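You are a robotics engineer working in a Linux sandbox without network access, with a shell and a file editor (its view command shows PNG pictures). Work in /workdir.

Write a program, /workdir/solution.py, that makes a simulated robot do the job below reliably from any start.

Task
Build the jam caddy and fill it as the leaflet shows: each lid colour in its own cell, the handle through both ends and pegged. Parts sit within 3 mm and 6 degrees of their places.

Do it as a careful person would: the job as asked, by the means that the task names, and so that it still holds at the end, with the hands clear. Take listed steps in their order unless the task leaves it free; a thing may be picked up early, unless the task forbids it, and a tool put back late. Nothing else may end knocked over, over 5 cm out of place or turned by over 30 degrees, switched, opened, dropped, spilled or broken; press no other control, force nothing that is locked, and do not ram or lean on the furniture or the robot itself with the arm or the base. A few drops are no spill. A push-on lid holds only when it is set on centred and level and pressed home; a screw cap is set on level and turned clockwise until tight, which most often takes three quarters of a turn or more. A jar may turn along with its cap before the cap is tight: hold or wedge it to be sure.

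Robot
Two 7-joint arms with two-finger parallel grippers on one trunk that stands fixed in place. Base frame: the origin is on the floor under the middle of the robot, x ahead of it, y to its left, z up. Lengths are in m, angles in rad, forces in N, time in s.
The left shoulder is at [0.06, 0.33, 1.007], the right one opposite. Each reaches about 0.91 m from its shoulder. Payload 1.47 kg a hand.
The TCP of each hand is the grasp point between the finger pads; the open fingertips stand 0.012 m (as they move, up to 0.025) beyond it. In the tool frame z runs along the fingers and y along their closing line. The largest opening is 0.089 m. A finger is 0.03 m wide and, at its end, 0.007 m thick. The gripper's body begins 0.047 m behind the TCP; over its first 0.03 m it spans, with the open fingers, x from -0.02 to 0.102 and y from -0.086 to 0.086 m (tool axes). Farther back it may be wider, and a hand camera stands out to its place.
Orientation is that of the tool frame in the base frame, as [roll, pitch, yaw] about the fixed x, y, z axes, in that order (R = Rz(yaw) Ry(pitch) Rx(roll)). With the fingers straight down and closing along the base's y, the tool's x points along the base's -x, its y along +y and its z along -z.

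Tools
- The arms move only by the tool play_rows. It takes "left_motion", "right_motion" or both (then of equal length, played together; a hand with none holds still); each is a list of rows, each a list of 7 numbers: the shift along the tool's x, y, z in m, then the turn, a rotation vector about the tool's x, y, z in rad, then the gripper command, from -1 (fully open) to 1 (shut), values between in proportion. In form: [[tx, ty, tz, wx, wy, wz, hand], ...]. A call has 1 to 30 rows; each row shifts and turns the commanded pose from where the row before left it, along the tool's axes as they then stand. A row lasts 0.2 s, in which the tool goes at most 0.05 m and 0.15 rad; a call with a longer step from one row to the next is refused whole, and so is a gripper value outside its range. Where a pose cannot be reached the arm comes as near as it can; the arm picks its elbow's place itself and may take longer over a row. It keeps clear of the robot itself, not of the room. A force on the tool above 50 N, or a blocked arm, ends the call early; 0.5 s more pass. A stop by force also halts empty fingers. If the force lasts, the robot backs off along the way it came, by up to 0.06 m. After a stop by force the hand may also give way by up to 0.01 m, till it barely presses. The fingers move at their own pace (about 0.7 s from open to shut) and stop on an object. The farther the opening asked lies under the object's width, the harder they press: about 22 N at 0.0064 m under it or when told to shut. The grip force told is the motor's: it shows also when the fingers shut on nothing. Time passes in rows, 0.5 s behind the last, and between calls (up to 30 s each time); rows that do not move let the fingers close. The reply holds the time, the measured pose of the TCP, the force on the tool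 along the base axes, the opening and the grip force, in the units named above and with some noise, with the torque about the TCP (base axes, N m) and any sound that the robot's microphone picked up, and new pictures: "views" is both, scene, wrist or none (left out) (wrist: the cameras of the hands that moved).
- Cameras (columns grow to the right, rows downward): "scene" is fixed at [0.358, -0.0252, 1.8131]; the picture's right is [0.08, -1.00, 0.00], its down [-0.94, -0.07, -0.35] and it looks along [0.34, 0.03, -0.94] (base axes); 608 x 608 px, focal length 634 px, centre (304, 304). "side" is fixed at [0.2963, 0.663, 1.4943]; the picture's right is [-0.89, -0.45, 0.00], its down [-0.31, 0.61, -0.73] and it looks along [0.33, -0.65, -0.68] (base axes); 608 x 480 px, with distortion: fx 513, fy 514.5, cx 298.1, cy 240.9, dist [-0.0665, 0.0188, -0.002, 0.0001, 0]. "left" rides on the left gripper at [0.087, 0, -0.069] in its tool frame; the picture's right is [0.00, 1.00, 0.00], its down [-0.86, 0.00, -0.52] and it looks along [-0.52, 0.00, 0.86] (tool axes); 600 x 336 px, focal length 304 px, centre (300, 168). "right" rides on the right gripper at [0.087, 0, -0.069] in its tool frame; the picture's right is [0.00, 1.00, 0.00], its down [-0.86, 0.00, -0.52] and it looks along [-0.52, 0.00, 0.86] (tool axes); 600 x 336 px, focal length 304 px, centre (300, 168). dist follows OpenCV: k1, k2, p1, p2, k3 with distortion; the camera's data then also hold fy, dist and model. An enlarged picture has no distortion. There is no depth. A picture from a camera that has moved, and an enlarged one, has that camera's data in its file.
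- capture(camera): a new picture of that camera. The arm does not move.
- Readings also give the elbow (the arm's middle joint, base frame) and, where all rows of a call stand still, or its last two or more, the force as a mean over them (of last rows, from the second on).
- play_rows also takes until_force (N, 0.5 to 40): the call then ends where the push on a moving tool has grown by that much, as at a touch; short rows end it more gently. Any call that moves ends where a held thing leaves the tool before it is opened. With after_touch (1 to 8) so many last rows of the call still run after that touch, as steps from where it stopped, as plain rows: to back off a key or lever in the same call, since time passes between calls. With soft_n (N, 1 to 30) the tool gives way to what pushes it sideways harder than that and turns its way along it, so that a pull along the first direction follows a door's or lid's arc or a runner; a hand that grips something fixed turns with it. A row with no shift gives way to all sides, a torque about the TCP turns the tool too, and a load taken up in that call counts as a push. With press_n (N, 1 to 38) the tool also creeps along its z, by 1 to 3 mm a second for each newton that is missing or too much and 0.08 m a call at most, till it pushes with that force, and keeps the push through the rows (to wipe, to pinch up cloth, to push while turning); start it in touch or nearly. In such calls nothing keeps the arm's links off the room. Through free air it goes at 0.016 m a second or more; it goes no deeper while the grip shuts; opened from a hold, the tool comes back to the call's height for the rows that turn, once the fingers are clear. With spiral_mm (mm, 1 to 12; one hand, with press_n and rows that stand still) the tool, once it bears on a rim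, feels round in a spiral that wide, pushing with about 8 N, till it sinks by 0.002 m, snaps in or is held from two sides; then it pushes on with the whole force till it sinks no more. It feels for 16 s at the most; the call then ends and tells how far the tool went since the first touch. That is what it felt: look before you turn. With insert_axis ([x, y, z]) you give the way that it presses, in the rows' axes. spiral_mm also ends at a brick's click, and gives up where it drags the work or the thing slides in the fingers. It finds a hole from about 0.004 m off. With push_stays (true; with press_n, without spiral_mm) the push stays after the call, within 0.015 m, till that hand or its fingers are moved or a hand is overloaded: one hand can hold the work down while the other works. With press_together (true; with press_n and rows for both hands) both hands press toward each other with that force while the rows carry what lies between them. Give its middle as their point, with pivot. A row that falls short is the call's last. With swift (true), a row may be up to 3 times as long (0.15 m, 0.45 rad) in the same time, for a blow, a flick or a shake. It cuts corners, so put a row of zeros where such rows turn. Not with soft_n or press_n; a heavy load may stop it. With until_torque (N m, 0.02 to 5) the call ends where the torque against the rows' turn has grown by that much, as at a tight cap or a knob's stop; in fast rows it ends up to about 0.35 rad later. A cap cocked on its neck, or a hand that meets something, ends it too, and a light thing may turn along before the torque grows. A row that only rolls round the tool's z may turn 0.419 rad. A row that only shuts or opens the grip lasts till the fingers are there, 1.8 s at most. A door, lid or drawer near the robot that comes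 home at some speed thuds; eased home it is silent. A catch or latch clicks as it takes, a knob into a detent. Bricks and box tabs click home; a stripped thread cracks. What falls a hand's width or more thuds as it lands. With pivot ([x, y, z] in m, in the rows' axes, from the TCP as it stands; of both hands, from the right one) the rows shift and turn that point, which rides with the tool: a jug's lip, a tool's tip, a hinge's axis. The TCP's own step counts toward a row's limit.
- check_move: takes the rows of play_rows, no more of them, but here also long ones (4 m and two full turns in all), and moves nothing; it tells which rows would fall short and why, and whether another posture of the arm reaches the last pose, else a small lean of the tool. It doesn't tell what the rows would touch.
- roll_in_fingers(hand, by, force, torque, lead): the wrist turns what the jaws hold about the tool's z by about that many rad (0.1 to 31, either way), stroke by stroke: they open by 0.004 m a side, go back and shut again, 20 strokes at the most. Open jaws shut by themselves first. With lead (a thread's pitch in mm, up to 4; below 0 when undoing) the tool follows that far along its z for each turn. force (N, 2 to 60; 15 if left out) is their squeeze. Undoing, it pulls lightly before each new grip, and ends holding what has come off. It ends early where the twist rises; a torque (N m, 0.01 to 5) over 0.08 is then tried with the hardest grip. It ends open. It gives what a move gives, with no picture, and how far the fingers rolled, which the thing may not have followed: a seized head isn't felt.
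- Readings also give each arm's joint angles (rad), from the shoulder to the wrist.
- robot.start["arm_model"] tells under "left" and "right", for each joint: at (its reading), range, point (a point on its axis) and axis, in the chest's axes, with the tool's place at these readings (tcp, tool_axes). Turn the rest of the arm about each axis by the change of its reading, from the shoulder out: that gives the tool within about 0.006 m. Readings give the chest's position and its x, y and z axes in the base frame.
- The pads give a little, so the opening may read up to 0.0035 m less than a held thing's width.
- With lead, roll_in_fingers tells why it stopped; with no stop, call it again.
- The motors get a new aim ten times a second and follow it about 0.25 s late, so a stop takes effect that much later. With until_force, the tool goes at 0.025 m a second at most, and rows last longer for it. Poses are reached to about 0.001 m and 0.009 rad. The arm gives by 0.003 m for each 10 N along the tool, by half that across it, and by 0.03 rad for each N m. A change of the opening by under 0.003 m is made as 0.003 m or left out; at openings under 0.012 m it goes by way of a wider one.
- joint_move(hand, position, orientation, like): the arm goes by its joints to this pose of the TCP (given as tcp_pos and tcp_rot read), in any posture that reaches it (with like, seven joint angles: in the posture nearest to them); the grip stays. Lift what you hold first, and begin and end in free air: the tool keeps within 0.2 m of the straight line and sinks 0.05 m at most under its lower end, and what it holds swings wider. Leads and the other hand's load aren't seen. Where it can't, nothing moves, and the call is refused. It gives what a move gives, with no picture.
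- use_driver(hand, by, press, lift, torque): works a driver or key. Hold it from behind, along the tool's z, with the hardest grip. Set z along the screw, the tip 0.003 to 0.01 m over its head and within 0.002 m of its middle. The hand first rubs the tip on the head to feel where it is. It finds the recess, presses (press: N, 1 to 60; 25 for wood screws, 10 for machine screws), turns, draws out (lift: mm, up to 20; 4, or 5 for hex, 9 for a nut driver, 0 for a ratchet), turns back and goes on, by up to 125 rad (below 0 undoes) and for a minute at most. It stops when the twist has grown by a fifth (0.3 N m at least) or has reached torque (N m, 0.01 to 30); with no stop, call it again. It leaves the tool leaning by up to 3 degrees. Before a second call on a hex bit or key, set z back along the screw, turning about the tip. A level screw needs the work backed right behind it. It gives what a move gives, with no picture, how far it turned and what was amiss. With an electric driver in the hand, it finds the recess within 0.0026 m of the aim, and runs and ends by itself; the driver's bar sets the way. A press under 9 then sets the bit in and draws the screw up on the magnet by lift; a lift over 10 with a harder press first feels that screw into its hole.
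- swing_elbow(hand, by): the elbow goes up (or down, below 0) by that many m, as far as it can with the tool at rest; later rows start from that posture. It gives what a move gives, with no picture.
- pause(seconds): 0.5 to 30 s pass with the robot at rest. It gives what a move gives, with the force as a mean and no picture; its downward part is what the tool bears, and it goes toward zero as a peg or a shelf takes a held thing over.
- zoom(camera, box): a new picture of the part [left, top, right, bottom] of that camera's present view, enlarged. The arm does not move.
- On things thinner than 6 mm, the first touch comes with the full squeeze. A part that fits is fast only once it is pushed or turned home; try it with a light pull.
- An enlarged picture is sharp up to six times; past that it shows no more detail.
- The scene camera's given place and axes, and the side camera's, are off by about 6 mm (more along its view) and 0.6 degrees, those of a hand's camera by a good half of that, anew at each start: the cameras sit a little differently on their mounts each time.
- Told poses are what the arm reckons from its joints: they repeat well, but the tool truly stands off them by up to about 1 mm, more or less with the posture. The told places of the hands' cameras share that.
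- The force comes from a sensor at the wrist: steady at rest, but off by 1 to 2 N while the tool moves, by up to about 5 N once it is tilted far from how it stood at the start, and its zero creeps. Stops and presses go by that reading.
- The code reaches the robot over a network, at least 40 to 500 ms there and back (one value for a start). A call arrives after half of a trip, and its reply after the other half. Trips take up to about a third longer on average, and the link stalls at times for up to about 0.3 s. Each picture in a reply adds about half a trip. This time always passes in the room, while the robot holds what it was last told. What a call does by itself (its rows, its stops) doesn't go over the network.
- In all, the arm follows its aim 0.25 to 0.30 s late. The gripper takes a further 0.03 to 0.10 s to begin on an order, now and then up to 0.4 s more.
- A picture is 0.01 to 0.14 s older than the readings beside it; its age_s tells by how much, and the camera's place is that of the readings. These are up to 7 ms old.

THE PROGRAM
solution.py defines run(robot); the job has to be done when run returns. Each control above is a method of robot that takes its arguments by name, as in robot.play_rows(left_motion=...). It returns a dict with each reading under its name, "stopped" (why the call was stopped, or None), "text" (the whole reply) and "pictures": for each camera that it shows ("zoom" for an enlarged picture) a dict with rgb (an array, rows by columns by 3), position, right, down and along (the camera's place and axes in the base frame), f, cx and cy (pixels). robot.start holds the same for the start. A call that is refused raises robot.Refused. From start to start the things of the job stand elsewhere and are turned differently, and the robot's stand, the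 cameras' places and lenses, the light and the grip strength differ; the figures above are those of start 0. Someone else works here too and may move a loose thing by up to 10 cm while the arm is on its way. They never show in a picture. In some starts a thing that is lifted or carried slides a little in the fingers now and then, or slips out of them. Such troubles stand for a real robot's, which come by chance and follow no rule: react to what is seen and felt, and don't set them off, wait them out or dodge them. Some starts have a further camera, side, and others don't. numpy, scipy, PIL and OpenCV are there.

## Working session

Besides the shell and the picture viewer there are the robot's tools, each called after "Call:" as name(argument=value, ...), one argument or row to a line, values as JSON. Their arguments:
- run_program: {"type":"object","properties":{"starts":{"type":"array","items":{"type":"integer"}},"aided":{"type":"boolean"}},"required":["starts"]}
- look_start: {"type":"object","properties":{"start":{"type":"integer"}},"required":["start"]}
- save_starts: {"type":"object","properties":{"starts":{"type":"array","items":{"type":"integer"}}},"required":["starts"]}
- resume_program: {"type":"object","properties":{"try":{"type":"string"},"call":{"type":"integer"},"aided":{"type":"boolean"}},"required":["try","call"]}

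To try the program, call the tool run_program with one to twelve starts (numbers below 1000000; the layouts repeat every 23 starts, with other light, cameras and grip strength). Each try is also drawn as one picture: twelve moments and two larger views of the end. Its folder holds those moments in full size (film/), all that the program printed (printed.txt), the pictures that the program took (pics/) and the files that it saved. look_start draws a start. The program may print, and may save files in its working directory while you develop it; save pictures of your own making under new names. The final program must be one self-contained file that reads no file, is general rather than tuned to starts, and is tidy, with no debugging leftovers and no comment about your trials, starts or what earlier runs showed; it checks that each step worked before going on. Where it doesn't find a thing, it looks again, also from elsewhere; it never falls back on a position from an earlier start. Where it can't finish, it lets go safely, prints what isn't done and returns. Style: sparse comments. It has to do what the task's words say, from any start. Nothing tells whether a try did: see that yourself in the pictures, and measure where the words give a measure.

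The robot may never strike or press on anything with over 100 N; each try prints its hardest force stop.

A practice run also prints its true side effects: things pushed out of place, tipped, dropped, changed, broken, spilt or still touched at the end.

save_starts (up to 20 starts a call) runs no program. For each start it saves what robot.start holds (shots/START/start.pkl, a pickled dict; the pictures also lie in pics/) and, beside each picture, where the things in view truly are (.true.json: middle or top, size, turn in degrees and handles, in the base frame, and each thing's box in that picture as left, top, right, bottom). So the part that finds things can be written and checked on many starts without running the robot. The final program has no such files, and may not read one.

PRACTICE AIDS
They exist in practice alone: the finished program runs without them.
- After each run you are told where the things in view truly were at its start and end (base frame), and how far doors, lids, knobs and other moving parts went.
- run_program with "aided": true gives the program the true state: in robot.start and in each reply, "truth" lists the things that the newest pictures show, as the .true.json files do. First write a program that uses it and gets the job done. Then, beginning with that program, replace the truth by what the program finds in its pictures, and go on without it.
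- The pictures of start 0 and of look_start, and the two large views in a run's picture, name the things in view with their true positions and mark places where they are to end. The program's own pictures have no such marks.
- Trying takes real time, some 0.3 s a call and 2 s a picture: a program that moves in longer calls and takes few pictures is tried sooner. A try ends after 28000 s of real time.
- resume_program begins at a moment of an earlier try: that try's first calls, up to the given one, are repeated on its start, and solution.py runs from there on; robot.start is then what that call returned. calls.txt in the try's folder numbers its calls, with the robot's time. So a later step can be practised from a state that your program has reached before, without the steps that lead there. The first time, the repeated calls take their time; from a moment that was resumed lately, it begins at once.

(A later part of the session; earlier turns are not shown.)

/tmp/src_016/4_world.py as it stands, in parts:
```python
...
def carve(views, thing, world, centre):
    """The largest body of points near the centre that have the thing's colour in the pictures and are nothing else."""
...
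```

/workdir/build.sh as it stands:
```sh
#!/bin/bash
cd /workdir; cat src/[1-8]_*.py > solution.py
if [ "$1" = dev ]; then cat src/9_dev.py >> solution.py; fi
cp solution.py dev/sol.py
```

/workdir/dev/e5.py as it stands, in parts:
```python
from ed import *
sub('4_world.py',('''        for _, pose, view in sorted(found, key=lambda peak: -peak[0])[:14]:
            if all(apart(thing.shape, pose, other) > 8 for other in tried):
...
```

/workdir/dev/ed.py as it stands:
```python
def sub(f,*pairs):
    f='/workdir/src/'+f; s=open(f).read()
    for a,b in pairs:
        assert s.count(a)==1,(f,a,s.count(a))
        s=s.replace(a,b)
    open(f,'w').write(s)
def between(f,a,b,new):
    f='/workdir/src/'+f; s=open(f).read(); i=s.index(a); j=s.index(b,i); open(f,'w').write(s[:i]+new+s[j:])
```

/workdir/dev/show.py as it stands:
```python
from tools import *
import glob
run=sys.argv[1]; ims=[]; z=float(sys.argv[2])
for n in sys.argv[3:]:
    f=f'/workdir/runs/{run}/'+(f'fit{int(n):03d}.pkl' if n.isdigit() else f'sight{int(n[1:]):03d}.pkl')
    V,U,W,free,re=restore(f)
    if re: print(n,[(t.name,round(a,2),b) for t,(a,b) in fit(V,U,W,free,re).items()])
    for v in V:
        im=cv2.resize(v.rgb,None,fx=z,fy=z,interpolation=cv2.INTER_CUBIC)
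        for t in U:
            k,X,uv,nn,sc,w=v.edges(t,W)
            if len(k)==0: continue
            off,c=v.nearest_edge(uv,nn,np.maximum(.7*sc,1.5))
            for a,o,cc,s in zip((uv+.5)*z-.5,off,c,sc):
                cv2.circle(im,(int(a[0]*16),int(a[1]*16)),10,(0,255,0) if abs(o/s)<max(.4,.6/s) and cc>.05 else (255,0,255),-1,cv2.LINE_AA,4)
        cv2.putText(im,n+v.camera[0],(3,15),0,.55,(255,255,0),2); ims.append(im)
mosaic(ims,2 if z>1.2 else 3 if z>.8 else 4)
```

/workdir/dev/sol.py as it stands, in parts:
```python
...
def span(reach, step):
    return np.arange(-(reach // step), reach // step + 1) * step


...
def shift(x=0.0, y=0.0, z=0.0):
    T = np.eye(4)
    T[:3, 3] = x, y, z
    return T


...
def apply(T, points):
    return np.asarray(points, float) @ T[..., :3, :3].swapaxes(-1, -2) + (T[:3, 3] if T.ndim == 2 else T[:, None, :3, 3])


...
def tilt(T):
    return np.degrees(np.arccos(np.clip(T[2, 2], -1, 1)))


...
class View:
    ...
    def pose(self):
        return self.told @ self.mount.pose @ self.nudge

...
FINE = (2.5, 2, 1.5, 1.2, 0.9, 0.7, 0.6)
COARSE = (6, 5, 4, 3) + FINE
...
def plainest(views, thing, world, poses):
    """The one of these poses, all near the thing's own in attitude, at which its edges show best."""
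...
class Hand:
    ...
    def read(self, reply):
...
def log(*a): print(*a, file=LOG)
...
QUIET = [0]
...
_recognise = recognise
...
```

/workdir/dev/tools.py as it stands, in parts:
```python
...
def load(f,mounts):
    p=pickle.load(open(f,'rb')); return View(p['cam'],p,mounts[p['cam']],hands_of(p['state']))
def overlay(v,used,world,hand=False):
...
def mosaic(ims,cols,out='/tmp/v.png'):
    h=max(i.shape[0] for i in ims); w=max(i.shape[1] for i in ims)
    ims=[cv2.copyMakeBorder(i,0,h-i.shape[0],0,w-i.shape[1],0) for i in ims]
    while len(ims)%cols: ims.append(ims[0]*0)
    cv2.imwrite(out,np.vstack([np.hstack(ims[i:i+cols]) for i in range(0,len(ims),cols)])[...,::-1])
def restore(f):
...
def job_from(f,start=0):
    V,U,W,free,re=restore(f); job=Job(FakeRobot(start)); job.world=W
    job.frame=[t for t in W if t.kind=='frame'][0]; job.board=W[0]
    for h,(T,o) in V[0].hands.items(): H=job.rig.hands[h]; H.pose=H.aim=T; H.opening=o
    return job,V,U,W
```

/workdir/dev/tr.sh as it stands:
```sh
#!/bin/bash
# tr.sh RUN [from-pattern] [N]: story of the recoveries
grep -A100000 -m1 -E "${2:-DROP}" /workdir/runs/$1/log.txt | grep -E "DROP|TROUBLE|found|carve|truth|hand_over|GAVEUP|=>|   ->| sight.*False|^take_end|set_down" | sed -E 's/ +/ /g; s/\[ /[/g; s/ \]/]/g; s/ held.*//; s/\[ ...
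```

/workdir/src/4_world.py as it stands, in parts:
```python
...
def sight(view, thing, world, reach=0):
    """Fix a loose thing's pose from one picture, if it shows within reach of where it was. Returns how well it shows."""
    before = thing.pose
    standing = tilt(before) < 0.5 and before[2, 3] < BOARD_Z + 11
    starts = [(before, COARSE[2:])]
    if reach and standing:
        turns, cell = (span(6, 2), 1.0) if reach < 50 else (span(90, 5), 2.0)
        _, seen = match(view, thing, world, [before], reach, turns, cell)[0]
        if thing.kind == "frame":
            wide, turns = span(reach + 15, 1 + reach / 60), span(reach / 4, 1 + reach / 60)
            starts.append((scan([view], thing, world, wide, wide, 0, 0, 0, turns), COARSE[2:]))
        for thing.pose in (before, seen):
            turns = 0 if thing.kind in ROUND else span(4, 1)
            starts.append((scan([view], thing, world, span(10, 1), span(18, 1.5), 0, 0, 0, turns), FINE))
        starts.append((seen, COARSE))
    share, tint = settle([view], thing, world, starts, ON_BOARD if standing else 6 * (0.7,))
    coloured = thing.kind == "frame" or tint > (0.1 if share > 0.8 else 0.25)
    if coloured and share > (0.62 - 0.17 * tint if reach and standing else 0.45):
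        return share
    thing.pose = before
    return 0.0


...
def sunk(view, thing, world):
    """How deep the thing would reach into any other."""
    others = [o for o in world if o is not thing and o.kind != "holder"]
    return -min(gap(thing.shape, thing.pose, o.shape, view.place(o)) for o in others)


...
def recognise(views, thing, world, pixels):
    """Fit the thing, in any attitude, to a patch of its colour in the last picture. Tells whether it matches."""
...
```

```bash
cd /workdir && sed -n 258,312p runs/021_start74/log.txt | sed -E 's/ +/ /g' | cut -c1-190 | grep -v "^ play\|^ joint\|^ swing" | head -40
```

```text
review peg [call 194, 751s]
 settle handle 0.82 0.85 d[-0.02 -0.09 1.24 -0.07 -0.1 -0.24]
 settle peg 0.72 0.89 d[ 0.86 1.04 -1.41 -0.17 0.63 0.03]
 fit18 frame 0.89/1883.5 d[ 0.41 0.96 -0.47 -0. 0. -0.19] handle 0.85/564.3941125496954 d[-0.1 -0.11 -0.38 -0.07 -0.25 0.28] peg 0.75/84.0 d[ 0.19 -1.18 -0.69 0.25 -0.29 0.06] nudge 0.40 1.4
 => peg (0.5,-101.4,-7.8 h0.00 t1.2) misfit 2.4
AGAIN [('caddy frame', [0.594, -0.036, 0.795]), ('handle bar', [0.594, -0.038, 0.838]), ('peg', [0.592, 0.064, 0.844]), ('peg', [0.595, -0.14, 0.844])]
choose peg [call 197, 758s]
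 -> left 14.0 (592.5,84.4,880.4 h90.45 t159.9) held [ -0.37 -0. 58.08 -116.4 116.4 -20.53]
 #198 play_ r (575.5,-66.3,980.5 h83.90 t156.4) w88.7 F[-0.6 -0.2 1.3] sp159 j7 1.8 ey-286 
 #199 play_ l (591.2,91.4,956.8 h102.46 t162.8) w88.7 F[-0.1 -0.1 0.6] sp154 j7 -1.2 ey287 
 #200 play_ l (591.9,83.5,955.1 h90.41 t160.0) w88.7 F[-0.1 0. 0.4] sp143 j7 -1.4 ey288 
 sight73 peg r30 False 0.33 0.97 (593.4,64.8,825.7 h0.45 t0.8) moved 0.0
 sight73 peg r130 False 0.33 0.97 (593.4,64.8,825.7 h0.45 t0.8) moved 0.0
TROUBLE the peg is not to be seen
clear_hands [call 201, 778s]
 #202 play_ l (591.8,83.5,955.2 h90.41 t160.0) w88.7 F[-0.04 -0.12 0.44] sp143 j7 -1.4 ey288 
 #203 play_ l (591.8,83.5,955.1 h90.41 t160.0) w88.7 F[-0.04 -0.13 0.46] sp143 j7 -1.4 ey288 10 
 #204 play_ l (400.1,150.1,908.7 h90.22 t179.9) w88.7 F[-0.2 0. 0.4] sp306 j7 -1.1 ey329 
 #205 joint l (400.0,150.3,849.5 h90.22 t179.9) w88.7 F[-0.1 -0.2 0.4] sp327 j7 -1.1 ey319 
 #206 play_ l (400.0,150.4,849.9 h90.22 t179.9) w88.7 F[-0.18 -0.21 0.37] sp327 j7 -1.1 ey319 
 #207 play_ r (575.5,-66.8,980.6 h83.84 t156.3) w88.7 F[-0.57 -0.09 0.93] sp159 j7 1.8 ey-286 
 #208 play_ r (575.5,-66.8,980.6 h83.84 t156.3) w88.7 F[-0.58 -0.09 0.91] sp159 j7 1.8 ey-286 10 
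 #209 play_ r (400.5,-151.4,909.1 h-89.53 t179.7) w88.7 F[-0.6 0.1 0. ] sp305 j7 -1.1 ey-331 
 #210 play_ r (400.5,-151.4,909.1 h-89.70 t179.7) w88.7 F[-0.5 0.15 -0.04] sp305 j7 -1.1 ey-331 
 #211 joint r (400.1,-150.2,849.7 h-90.22 t179.9) w88.7 F[-0.4 0.3 0. ] sp328 j7 -1.1 ey-317 
 #212 play_ r (400.0,-150.3,849.9 h-90.22 t179.8) w88.7 F[-0.48 0.39 0.2 ] sp329 j7 -1.1 ey-317 
check_frame [call 212, 809s]
set_in peg [call 213, 811s]
locate peg [call 213, 811s]
 #217 play_ l (597.2,157.4,913.0 h89.61 t137.9) w88.7 F[ 0. -0.1 0.6] sp179 j7 -2.0 ey303 
 #219 play_ l (601.8,57.2,908.2 h99.78 t179.6) w88.7 F[-0.3 0. 0.5] sp99 j7 -1.1 ey212 
 #221 play_ l (577.6,89.7,912.2 h179.75 t159.8) w88.7 F[-0.3 -0.1 0.6] sp212 j7 0.5 ey237 
 #223 play_ l (599.7,98.0,910.4 h-105.39 t169.8) w88.7 F[-0.1 0.1 0. ] sp109 j7 1.5 ey165 
 #225 play_ l (399.2,150.6,907.7 h89.70 t180.0) w88.7 F[-0.2 -0.1 0.2] sp308 j7 -0.9 ey385 
 #226 swing l (399.4,150.5,907.6 h89.70 t180.0) w88.7 F[-0.2 0. 0.2] sp308 j7 -1.0 ey355 
 #227 joint l (399.6,150.0,849.2 h89.87 t180.0) w88.7 F[-0.4 -0.1 0.4] sp328 j7 -1.1 ey320 
 truth [([0.592, 0.064, 0.844], 15.0, 0, [0.824, 0.864]), ([0.595, -0.14, 0.844], -24.0, 0, [0.824, 0.864])]
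 carve81 peg scene 106px -> False middle [592. 52. 854.] h166 t76
 #228 play_ l (666.1,171.4,912.7 h90.10 t138.1) w88.7 F[-0.3 -0.2 0.2] sp111 j7 -2.0 ey307 
 #230 play_ l (672.0,69.2,908.3 h100.19 t179.7) w88.7 F[-0.2 -0.1 0.3] sp40 j7 -1.1 ey204 
```

```bash
cd /workdir/dev && python show.py 021_start74 2 s73 | tail -3; cat ../src/2_vision.py | sed -n 150,341p
```

```text
        profile = 0
        for side in (-1.5, 0, 1.5):
            q = (uv[:, None] + normals[:, None] * d[:, None] + side * tangents[:, None]).astype(np.float32)
            profile = profile + cv2.remap(self.image, q[..., 0], q[..., 1], cv2.INTER_CUBIC,
                                          borderMode=cv2.BORDER_REPLICATE) / 3
        step = norm((profile[:, 2:] - profile[:, :-2]) @ OPPONENT, axis=2)
        contrast = step[:, 1:-1] / (profile[:, 2:-2].mean(2) + 25)
        peak = (step[:, 1:-1] >= step[:, 2:]) & (step[:, 1:-1] > step[:, :-2])
        d = d[2:-2]
        score = peak * np.minimum(contrast, 0.2 + 0.2 * contrast) * np.exp(-(d / reach[:, None]) ** 2)
        k, i = score.argmax(1), np.arange(len(uv))
        a, b, c = step[i, k], step[i, k + 1], step[i, k + 2]
        found = (score[i, k] > 0) & (np.abs(d[k]) < 1.5 * reach)
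        return (d[k] + 0.25 * (a - c) / np.minimum(a - 2 * b + c, -1e-6)) * found, contrast[i, k] * found


class Mount:
    """How a camera truly sits, against where it is told to be."""

    def __init__(self):
        self.pose = np.eye(4)


FINE = (2.5, 2, 1.5, 1.2, 0.9, 0.7, 0.6)
COARSE = (6, 5, 4, 3) + FINE


def fit(views, used, world, free, reaches=FINE):
    """Move the free things, mounts and views until the edges of the used things match the pictures.

    free maps each of them to the spread of its six degrees of freedom, in its own axes.
    Returns, for each used thing, the share of its edge samples that match and their whole weight.
    """
    slot = {key: slice(6 * i, 6 * i + 6) for i, key in enumerate(free)}
    field = {key: "nudge" if isinstance(key, View) else "pose" for key in free}
    first = {key: getattr(key, field[key]).copy() for key in free}
    stiffness = np.concatenate([1 / np.maximum(np.array(s, float), 1e-4) ** 2 for s in free.values()] or [[]])
    tally = {}

    def slopes(T, X, direction):
        local, pull = apply(inv(T), X), direction @ T[:3, :3]
        return np.c_[pull, np.radians(np.cross(local, pull))]

    for reach in reaches:
        rows = []
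        for view, thing in itertools.product(views, used):
            k, X, uv, normals, scale, weight = view.edges(thing, world)
            if len(k) < 4:
                continue
            window = np.maximum(reach * scale, 1.5)
            offset, contrast = view.nearest_edge(uv, normals, window)
            camera = view.pose
            across = np.c_[normals, -((uv - view.centre) / view.f * normals).sum(1)] @ camera[:3, :3].T
            J = np.zeros((len(k), len(stiffness)))
            link = thing
            while isinstance(link, Thing):
                if link in slot:
                    J[:, slot[link]] = slopes(view.place(link), X, across)
                link = link.parent
            for key in (view, view.mount):
                if key in slot:
                    J[:, slot[key]] = -slopes(camera, X, across)
            noise = 2.5 ** 2 * (0.2 ** 2 + (0.25 / scale) ** 2)
            rows.append((J, offset / scale, weight * np.clip(contrast / 0.12, 0, 1) ** 2 / noise,
                         0.45 * window / scale, contrast, weight, np.full(len(k), used.index(thing)),
                         np.maximum(0.6, 0.8 / scale)))
        if not rows:
            return {thing: (0.0, 0) for thing in used}
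        J, miss, trust, width, contrast, weight, owner, allowed = (np.concatenate(c) for c in zip(*rows))
        delta = np.zeros(len(stiffness))
        if free:
            drift = np.concatenate([untwist(inv(first[key]) @ getattr(key, field[key])) for key in free])
            for _ in range(6):
                w = trust / (1 + ((miss - J @ delta) / width) ** 2) ** 2
                delta = np.linalg.solve(J.T @ (J * w[:, None]) + np.diag(stiffness),
                                        J.T @ (w * miss) - stiffness * drift)
            for key in free:
                setattr(key, field[key], getattr(key, field[key]) @ twist(delta[slot[key]]))
        good = (np.abs(miss - J @ delta) < allowed) & (contrast > 0.05)
        for i, thing in enumerate(used):
            total = weight[owner == i].sum()
            tally[thing] = (weight[good & (owner == i)].sum() / max(total, 1e-6), total)
    return tally


def plainest(views, thing, world, poses):
    """The one of these poses, all near the thing's own in attitude, at which its edges show best."""
    score = np.zeros(len(poses))
    for view in views:
        k, _, _, normals, scale, weight = view.edges(thing, world)
        every = slice(None, None, 1 + len(k) // 300)
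        k, side, weight = k[every], (normals * np.maximum(scale, 1)[:, None])[every], weight[every] * every.step
        for i in range(0, len(poses) if len(k) else 0, 1000):
            placed = view.place(thing) @ inv(thing.pose) @ poses[i:i + 1000]
            uv = view.project(apply(placed, thing.shape.points[k]))[0]
            a, b = (sample(view.image, uv + s * side) for s in BOTH)
            contrast = norm((a - b) @ OPPONENT, axis=2) / ((a + b).mean(2) / 2 + 25)
            score[i:i + 1000] += np.minimum(contrast, 0.2) @ weight
    return poses[score.argmax()]


def scan(views, thing, world, *ranges):
    """The thing's pose, shifted and turned about its middle over these six ranges, whose edges show best."""
    moves = twist(np.array(list(itertools.product(*(np.atleast_1d(r) for r in ranges))), float))
    return plainest(views, thing, world, thing.pose @ about(thing.shape.middle, moves))


def tinted(views, thing, world):
    tint = np.concatenate([view.tint(thing, world) for view in views])
    return tint.sum() / (len(tint) + 2)


def settle(views, thing, world, starts, spread):
    """Fit one thing from each start and keep the best. Returns the shares of its edges and colour that show."""
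    results = []
    for thing.pose, reaches in starts:
        share, weight = fit(views, [thing], world, {thing: spread}, reaches)[thing]
        results.append((share * weight / (weight + 1), tinted(views, thing, world), thing.pose))
    share, tint, thing.pose = max(results, key=lambda r: r[0] + (1 if thing.kind == "peg" else 0.3) * r[1])
    return share, tint


def spot(view, shape, like, known, guess, reach, turns=(0,), cell=1.5):
    """Slide and turn the shape's outline over a colour map, near the guess.

    like is the map; known marks the pixels that count. Returns the score and pose of each peak, best first.
    """
    middle = apply(guess, shape.middle)
    level = middle[2]
    candidates = []
    for angle in turns:
        T = about(middle, turn(z=angle)) @ guess
        candidates.append((T, [(view.ground(o, level)[:, :2] - middle[:2]) / cell for o in view.outlines(shape, T)]))
    if not all(outlines for _, outlines in candidates):
        return [(0.0, guess)]
    band = max(2, int(round(max(min(5.0, shape.radius / 5), shape.radius / 25) / cell)))
    half = int(min(np.abs(np.vstack([o for _, outlines in candidates for o in outlines])).max(), 400)) + band + 2
    slide = int(np.ceil(reach / cell))
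    axis = np.arange(-half - slide, half + slide + 1) * cell
    X, Y = np.meshgrid(middle[0] + axis, middle[1] + axis)
    uv, depth = view.project(np.dstack([X, Y, np.full(X.shape, level)]))
    uv = uv.astype(np.float32)
    counts = cv2.remap(known.astype(np.float32), uv[..., 0], uv[..., 1], cv2.INTER_LINEAR) * (depth > 1)
    like = cv2.remap(like, uv[..., 0], uv[..., 1], cv2.INTER_LINEAR) * counts
    scores = []
    for _, outlines in candidates:
        body = np.zeros((2 * half + 1,) * 2, np.uint8)
        for outline in outlines:
            cv2.fillConvexPoly(body, ((outline + half) * 16).round().astype(np.int32), 1, shift=4)
        ring = cv2.dilate(body, cv2.getStructuringElement(cv2.MORPH_ELLIPSE, (2 * band + 1,) * 2)) - body
        score = 0
        for mask, sign in ((body, 1), (ring, -1)):
            hit, seen = (cv2.matchTemplate(m, mask.astype(np.float32), cv2.TM_CCORR) for m in (like, counts))
            score = score + sign * hit / (0.85 * seen + 0.15 * mask.sum())
        scores.append(score)
    best, which = np.max(scores, axis=0), np.argmax(scores, axis=0)
    peaks = np.argwhere((best > 0.1) & (best == cv2.dilate(best, np.ones((int(40 / cell) | 1,) * 2))))
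    found = [(best[y, x], shift((x - slide) * cell, (y - slide) * cell) @ candidates[which[y, x]][0]) for y, x in peaks]
    return sorted(found, key=lambda peak: -peak[0]) or [(0.0, guess)]


def blobs(like, least):
    """Centre, area and pixels of each patch of a colour map."""
    count, labels, stats, centres = cv2.connectedComponentsWithStats((like > 0.5).astype(np.uint8))
    order = [i for i in np.argsort(-stats[:, 4]) if i and stats[i, 4] >= least]
    return [(centres[i], stats[i, 4], np.argwhere(labels == i)[:, ::-1]) for i in order[:12]]


def read_plan(view, axes):
    """The lid colours of the leaflet's view from above: {(row, column): colour}, rows from near, columns from right."""
    discs = {c: [(p, a) for p, a, _ in blobs(view.colour(c), 12)] for c in LIDS if c != "orange"}
    cells = list(itertools.product(range(2), range(3)))
    for anchor, area in discs["blue"]:
        size = np.sqrt(area)
        picks = {}
        for colour, found in discs.items():
            near = [(a, tuple(p)) for p, a in found if norm(p - anchor) < 5.5 * size and 0.35 < a / area < 3]
            if near:
                picks[colour] = max(near)[1]
        if len(picks) < len(discs):
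            continue
        P = apply(inv(axes), view.ground(list(picks.values()), BOARD_Z + 30))[:, :2]
        for layout in itertools.permutations(cells, len(picks)):
            A = np.c_[np.array(layout), np.ones(len(layout))]
            (row, column, _), *_ = solution = np.linalg.lstsq(A, P, rcond=None)
            if (row[0] > 1.5 * abs(row[1]) and column[1] > 1.5 * abs(column[0])
                    and np.abs(A @ solution[0] - P).max() < 0.15 * column[1]):
                plan = dict(zip(layout, picks))
                return {cell: plan.get(cell, "orange") for cell in cells}
    return None
```

View /tmp/v.png

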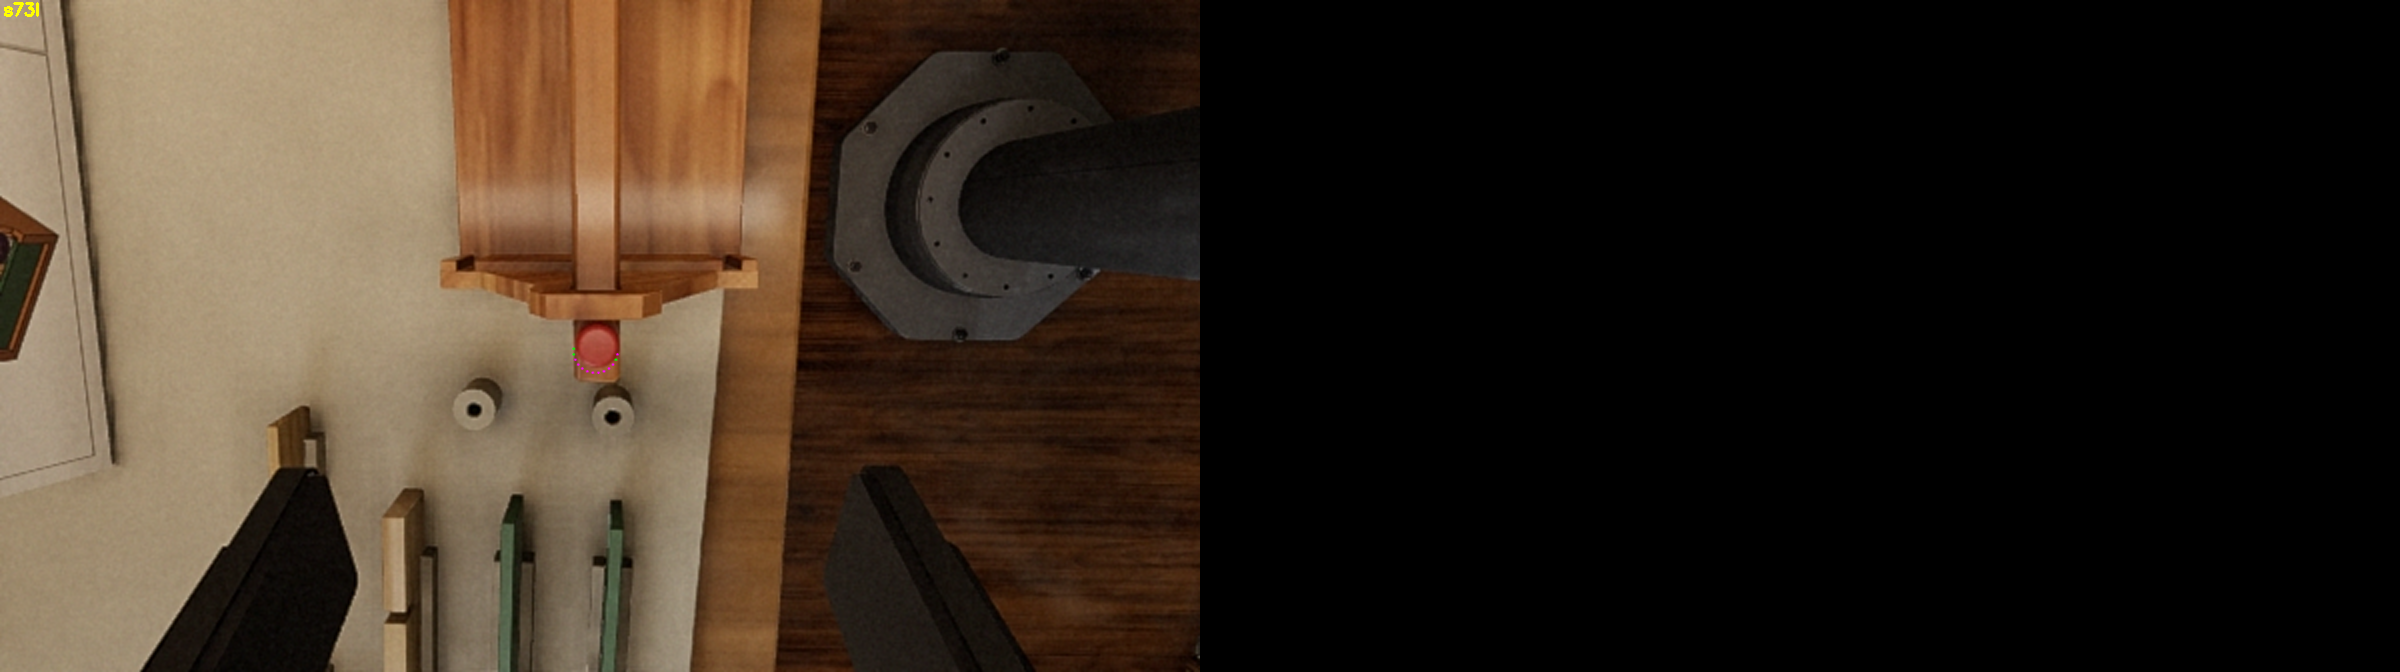

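```bash
cd /workdir && sed -n 1,150p src/2_vision.py | sed -n 1,75p; grep -n -A14 "^class Thing" src/*.py; sed -n 66,77p src/9_dev.py | cut -c1-220
```

```text
# ---------------------------------------------------------------- pictures

# Hue range and saturation range, after balancing on the cream board.
COLOURS = {
    "red": (-14, 13, 0.45, 1), "orange": (15, 40, 0.55, 1), "yellow": (46, 68, 0.42, 1),
    "green": (80, 130, 0.35, 1), "blue": (205, 245, 0.42, 1), "purple": (262, 315, 0.3, 1),
    "wood": (8, 42, 0.24, 1), "pine": (22, 56, 0.13, 0.68), "paint": (85, 175, 0.14, 1),
    "pink": (-14, 10, 0.25, 1), "cream": (-180, 180, 0, 0.16),
}
LIDS = ("red", "orange", "yellow", "green", "blue", "purple")
OPPONENT = np.array([[0.33, 0.33, 0.33], [1.2, -1.2, 0], [0.7, 0.7, -1.4]], np.float32).T


def sample(image, uv):
    return cv2.remap(image, uv.astype(np.float32), None, cv2.INTER_LINEAR, borderMode=cv2.BORDER_REPLICATE)


class View:
    """One picture, with where its camera and both hands stood."""

    def __init__(self, camera, picture, mount, hands, cream=(1.0, 0.89, 0.7)):
        self.camera, self.mount, self.hands = camera, mount, hands
        self.rgb = np.asarray(picture["rgb"])[..., :3]
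        self.told = shift(*np.asarray(picture["position"]) * 1000)
        axes = np.array([picture["right"], picture["down"], picture["along"]]).T
        self.told[:3, :3] = Rotation.from_matrix(axes).as_matrix()
        self.f, self.centre = picture["f"], np.array([picture["cx"], picture["cy"]]) - 0.5
        self.size = np.array(self.rgb.shape[1::-1])
        self.nudge, self.maps = np.eye(4), {}
        self.small = cv2.resize(self.rgb, None, fx=0.125, fy=0.125, interpolation=cv2.INTER_AREA) + 2.0
        self.grid = np.dstack(np.meshgrid(*(np.linspace(0, 1, n) for n in self.small.shape[1::-1])))
        x, y, _ = np.moveaxis(self.ground(self.grid * self.size, BOARD_Z), 2, 0)
        red, _, blue = np.moveaxis(self.small, 2, 0)
        self.pale = ((x > 500) & (x < 850) & (np.abs(y) < 520) & (self.small.min(2) > 50) & (red < 252)
                     & (blue > 0.5 * red) & (blue < 0.97 * red))
        self.cream = np.median((self.small / red[..., None])[self.pale], 0) if self.pale.mean() > 0.2 else cream
        self.gain = (np.mean(self.cream) / np.array(self.cream)).astype(np.float32)
        self.image = cv2.GaussianBlur(self.rgb.astype(np.float32), (0, 0), 0.7) * self.gain

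    @cached_property
    def tones(self):
        """The picture relative to the colour that the board has at each place in it."""
        u, v = 2 * self.grid.reshape(-1, 2).T - 1
        A, logs = np.c_[u * 0 + 1, u, v, u * u, u * v, v * v], np.log(self.small * self.gain).reshape(-1, 3)
        level = np.percentile(logs, 75)
        weight = use = 1.0 * (self.pale.ravel() & (np.ptp(logs, axis=1) < 0.2))
        for spread in (0.15, 0.1, 0.06):
            field = level + A @ np.linalg.solve(A.T @ (A * weight[:, None]) + np.diag([0.3, 1, 1, 2, 2, 2]),
                                                A.T @ ((logs - level) * weight[:, None]))
            weight = use / (1 + (np.abs(logs - field).max(1) / spread) ** 2) ** 2
        field = np.exp(field).reshape(self.small.shape).astype(np.float32)
        return (self.image + 2) / cv2.resize(field, self.rgb.shape[1::-1])

    @property
    def pose(self):
        return self.told @ self.mount.pose @ self.nudge

    def project(self, points):
        c = apply(inv(self.pose), points)
        depth = c[..., 2]
        return c[..., :2] / np.maximum(depth, 1.0)[..., None] * self.f + self.centre, depth

    def ground(self, uv, z):
        """Where the rays through these pixels meet the level z."""
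        T = self.pose
        uv = (np.asarray(uv, float) - self.centre) / self.f
        rays = np.concatenate([uv, np.ones_like(uv[..., :1])], axis=-1) @ T[:3, :3].T
        return T[:3, 3] + rays * ((z - T[2, 3]) / np.minimum(rays[..., 2:], -1e-3))

    def inside(self, uv, border=2):
        return ((uv >= border) & (uv <= self.size - 1 - border)).all(-1)

    def place(self, thing):
        if thing.parent is None:
            return thing.pose
src/1_geometry.py:257:class Thing:
src/1_geometry.py-258-    """pose is in the axes of parent (the robot if None, a hand's name, another thing); goal in those of base."""
src/1_geometry.py-259-
src/1_geometry.py-260-    def __init__(self, kind, pose, colour=None, shape=None, parent=None):
src/1_geometry.py-261-        self.kind, self.pose, self.colour, self.parent = kind, pose, colour, parent
src/1_geometry.py-262-        self.shape = shape or SHAPES[kind]
src/1_geometry.py-263-        self.name = f"{colour} jar" if kind == "jar" else kind
src/1_geometry.py-264-        self.base = self.goal = None
src/1_geometry.py-265-        self.misses = 0
src/1_geometry.py-266-
src/1_geometry.py-267-
    if TXT: log(f" register {ok} {r[0]:.2f}/{r[1]:.0f} mount {untwist(views[0].mount.pose)} frame {p4(frame.pose)}")
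    return ok
_recognise = recognise
def recognise(views, thing, world, pixels):
    key = {"red": "strawb", "orange": "apricot", "purple": "plum", "green": "goose", "blue": "blueb", "yellow": "lemon"}.get(thing.colour, thing.kind)
    T = N.get("truth") or []
    log("  truth", [(t.get("centre"), t.get("yaw"), t.get("tilt"), t.get("foot_top_z")) for t in (T.get("things", T) if isinstance(T, dict) else T) if key in t["name"]])
    n = max(v.id for v in views); dump(f"carve{n:03d}", views, world + [thing], used=[len(world)], pixels=pixels)
    QUIET[0] += 1
    try: ok = _recognise(views, thing, world, pixels)
    finally: QUIET[0] -= 1
    log(f" carve{n} {thing.name} {views[-1].camera} {len(pixels)}px -> {ok} middle {apply(thing.pose, thing.shape.middle).round()} h{heading(thing.pose):.0f} t{tilt(thing.pose):.0f}"); return ok
```

```bash
cd /workdir/dev && python - <<'E'
from ed import *
sub('4_world.py',
("""        starts.append((seen, COARSE))
""","""        starts.append((seen, COARSE))
    elif reach:
        beside = np.array([shift(x, y) for x, y in itertools.product(span(5, 1), repeat=2)])
        starts.append((plainest([view], thing, world, beside @ before), FINE))
"""),
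("""    others = [o for o in world if o is not thing and o.kind != "holder"]
""","""    others = [o for o in world if o is not thing and o.kind != "holder" and (thing.kind, o.kind) != ("peg", "handle")]
"""))
E
cd .. && ./build.sh dev && cd dev && cat > t63.py <<'E'
from tools import *
import glob,re
for run in ('021_start74','021_start78','021_start80'):
    L=open(f'/workdir/runs/{run}/log.txt').read()
    for n in re.findall(r'sight(\d+) peg r30 False',L):
        V,U,W,_,_=restore(f'/workdir/runs/{run}/sight{int(n):03d}.pkl'); t=U[0]; b=t.pose
        print('@',run,n,round(sight(V[0],t,W,30),2),(t.pose-b)[:3,3].round(1),b[:3,3].round())
    for tr,n,ok in re.findall(r'truth (.*)\n carve(\d+) peg \w+ \d+px -> (\w+)',L)[:7]:
        f=f'/workdir/runs/{run}/carve{int(n):03d}.pkl'; V,U,W,_,_=restore(f); px=pickle.load(open(f,'rb'))['pixels']; t=U[0]; W.remove(t)
        r=recognise(V,t,W,px); print('@',run,n,ok,'->',r,apply(t.pose,t.shape.middle).round(),round(tilt(t.pose)),[np.array(a[0])*1000 for a in eval(tr)])
E
timeout 560 python t63.py 2>&1 | grep -E '^@|Error' | cut -c1-170
```

```text
AttributeError: 'View' object has no attribute 'id'
```

```bash
cd /workdir/dev && sed -i 's/^for run in/import sol\nrecognise=sol._recognise; sight=sol._sight; sol.QUIET[0]=9\nfor run in/' t63.py && grep -n "_sight\|QUIET" ../src/9_dev.py | head -5 | cut -c1-160; timeout 560 python t63.py 2>&1 | tail -32 | cut -c1-170
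```

```text
33:QUIET = [0]
35:    if QUIET[0]: return _fit(views, used, world, free, reaches)
45:    QUIET[0] += 1; b = starts[0][0]
47:    finally: QUIET[0] -= 1
51:_sight = sight
@ 021_start74 97 False -> True [593.  63. 845.] 2 [array([592.,  64., 844.]), array([ 595., -140.,  844.])]
@ 021_start74 113 False -> True [593.  64. 845.] 0 [array([592.,  64., 844.]), array([ 595., -140.,  844.])]
@ 021_start74 129 False -> True [593.  63. 845.] 2 [array([592.,  64., 844.]), array([ 595., -140.,  844.])]
@ 021_start74 145 False -> True [594.  63. 845.] 4 [array([592.,  64., 844.]), array([ 595., -140.,  844.])]
@ 021_start74 174 True -> True [593.  64. 845.] 1 [array([593.,  65., 844.]), array([ 595., -138.,  844.])]
@ 021_start74 188 True -> True [593.  64. 845.] 1 [array([593.,  65., 844.]), array([ 595., -138.,  844.])]
 settle peg 0.94 0.92 d[-3.78  0.7  -0.11  0.25  0.15 -0.  ]
@ 021_start78 86 0.94 [-0.7 -3.8 -0.1] [ 623. -163.  837.]
 settle peg 0.68 0.98 d[-2.09  3.46 -3.33  0.45  0.2  -0.  ]
@ 021_start78 113 0.68 [ 4.5  2.6 -0.4] [ 643. -166.  834.]
@ 021_start78 175 0.0 [0. 0. 0.] [ 622. -168.  887.]
 settle peg 0.83 0.99 d[-3.02  4.64 -1.52 -0.34 -0.4  -0.  ]
@ 021_start78 186 0.83 [5.7 0.3 0.2] [ 635. -176.  830.]
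@ 021_start78 195 0.0 [0. 0. 0.] [ 629. -165.  887.]
@ 021_start78 61 True -> True [675.  92. 751.] 1 [array([625.,  41., 844.]), array([676.,  92., 752.])]
@ 021_start78 94 False -> True [ 622. -170.  846.] 5 [array([623.,  33., 844.]), array([ 621., -170.,  844.])]
@ 021_start78 110 True -> True [ 622. -170.  846.] 8 [array([623.,  33., 844.]), array([ 621., -170.,  844.])]
@ 021_start78 126 False -> True [ 623. -167.  846.] 3 [array([623.,  36., 844.]), array([ 624., -168.,  844.])]
@ 021_start78 142 False -> True [ 623. -166.  846.] 5 [array([623.,  36., 844.]), array([ 624., -168.,  844.])]
@ 021_start78 158 False -> True [ 625. -168.  846.] 7 [array([623.,  36., 844.]), array([ 624., -168.,  844.])]
@ 021_start78 174 True -> True [ 625. -167.  846.] 2 [array([623.,  36., 844.]), array([ 624., -168.,  844.])]
 settle peg 0.53 0.89 d[-3.74  0.22 -0.23 -0.14  0.16  0.  ]
@ 021_start80 83 0.53 [-3.7  0.2 -0.1] [ 601. -115.  824.]
@ 021_start80 156 0.0 [0. 0. 0.] [ 599. -119.  885.]
@ 021_start80 186 0.0 [0. 0. 0.] [ 600. -119.  885.]
@ 021_start80 91 False -> True [ 601. -115.  845.] 3 [array([600.,  88., 844.]), array([ 600., -116.,  844.])]
@ 021_start80 107 False -> True [ 601. -115.  845.] 2 [array([600.,  88., 844.]), array([ 600., -116.,  844.])]
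@ 021_start80 123 False -> True [ 601. -115.  845.] 3 [array([600.,  88., 844.]), array([ 600., -116.,  844.])]
@ 021_start80 139 False -> True [ 601. -115.  845.] 1 [array([600.,  88., 844.]), array([ 600., -116.,  844.])]
@ 021_start80 155 True -> True [ 601. -115.  845.] 2 [array([600.,  88., 844.]), array([ 600., -116.,  844.])]
@ 021_start80 169 False -> True [ 601. -115.  845.] 4 [array([600.,  88., 844.]), array([ 600., -116.,  844.])]
@ 021_start80 185 True -> True [ 601. -115.  845.] 2 [array([600.,  88., 844.]), array([ 600., -116.,  844.])]
```

```bash
cd /workdir; dev/tr.sh 020_start71 "slipped|does not sit" 24 | cut -c1-170; ls runs/020_start71/carve*
```

```text
TROUBLE the short divider has slipped from the fingers
 truth [([0.607, 0.039, 0.756], -179.0, 0, [0.739, 0.773]), ([0.732, 0.288, 0.748], -89.0, 0, [0.731, 0.765])]
 carve77 short divider scene 1476px -> True middle [731. 290. 748.] h1 t1
 found short divider (730.4,290.2,731.4 h0.68 t1.0)
 -> left 5.8 (730.6,327.9,774.1 h90.67 t164.6)
 => short divider (0.2,27.7,8.0 h90.00 t0.2) misfit 0.6
 -> right 45.0 (658.7,-146.2,799.0 h106.63 t170.0)
 => purple jar (-32.6,-54.4,8.1 h0.00 t0.6) misfit 2.2
 -> right 45.0 (575.6,-318.8,799.1 h134.78 t170.0)
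 => orange jar (-30.5,1.0,8.2 h0.00 t1.0) misfit 1.2
 -> right 45.0 (660.5,-238.7,799.0 h-103.20 t170.0)
 => red jar (-32.5,56.5,8.2 h-0.00 t1.0) misfit 2.0
 -> right 45.0 (574.5,-152.0,801.7 h-117.34 t180.0)
 => yellow jar (30.3,-55.8,8.1 h-0.00 t0.9) misfit 0.8
 -> right 45.0 (657.6,-314.8,803.6 h136.95 t160.0)
 => blue jar (30.8,-0.2,7.8 h0.00 t0.5) misfit 0.8
 -> right 45.0 (577.0,-244.8,805.6 h-86.76 t160.0)
 => green jar (30.6,55.7,8.7 h0.00 t0.3) misfit 0.9
 -> right 16.0 (743.7,-322.7,767.9 h-88.74 t180.0)
take_end handle 
 => handle (-0.2,0.3,100.2 h0.01 t0.2) misfit 0.8
 -> left 14.0 (566.1,227.0,784.7 h92.00 t160.0)
 => peg (-1.1,103.2,93.8 h0.20 t1.3) misfit 0.9
 -> left 14.0 (632.2,234.1,784.7 h106.91 t160.0)
runs/020_start71/carve077.pkl
runs/020_start71/carve216.pkl
runs/020_start71/carve229.pkl
```

```bash
cd /workdir && dev/tr.sh 020_start71 "632.2,234.1" 30 | cut -c1-170; cd dev; cat > t64.py <<'E'
from tools import *
import sol; sol.QUIET[0]=9
f='/workdir/runs/020_start71/carve229.pkl'
job,V,U,W=job_from(f); px=pickle.load(open(f,'rb'))['pixels']; t=U[0]; W.remove(t)
print(sol._recognise(V,t,W,px), apply(t.pose,t.shape.middle).round(), t.pose[:3,2].round(2)); W.append(t)
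print([(o.pose[:3,3].round(),np.ptp(o.shape.corners,axis=0).round()) for o in W if o.kind=='holder'][:8], job.board.pose[:3,3])
mosaic([overlay(v,[t],W) for v in V],3)
E
python t64.py | tail
```

```text
 -> left 14.0 (632.2,234.1,784.7 h106.91 t160.0)
TROUBLE the peg is not where it should be
 truth [([0.605, 0.17, 0.844], -79.0, 0, [0.824, 0.864]), ([0.728, -0.03, 0.738], -87.0, 90, [0.728, 0.748])]
 carve216 peg scene 201px -> True middle [728. -29. 739.] h30 t93
 found peg (747.5,-27.9,739.7 h29.56 t92.9)
 -> right 6.0 (738.8,-26.2,760.5 h-177.78 t164.0)
hand_over right peg 
TROUBLE the peg has slipped from the fingers
 truth [([0.605, 0.17, 0.844], -79.0, 0, [0.824, 0.864]), ([0.581, 0.368, 0.738], -167.0, 90, [0.728, 0.748])]
 carve229 peg scene 244px -> True middle [580. 368. 738.] h89 t88
 found peg (575.6,387.3,737.0 h89.09 t88.1)
TROUBLE there is no way to take the peg
TROUBLE there is no way to take the peg
TROUBLE there is no way to take the peg
TROUBLE there is no way to take the peg
True [580. 368. 738.] [ 0.21 -0.98  0.03]
[(array([ 741., -228.,  741.]), array([ 30., 154.,  10.])), (array([613., 358., 731.]), array([ 22., 100.,  12.])), (array([558., 358., 731.]), array([ 22., 100.,  12.])), (array([731., 285., 731.]), array([21., 80., 12.])), (array([729., 431., 731.]), array([21., 80., 12.])), (array([671., 360., 731.]), array([ 27., 100.,  12.])), (array([636., 219., 732.]), array([21., 21., 21.])), (array([566., 218., 732.]), array([21., 21., 21.]))] [776.59  64.45 731.  ]
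```

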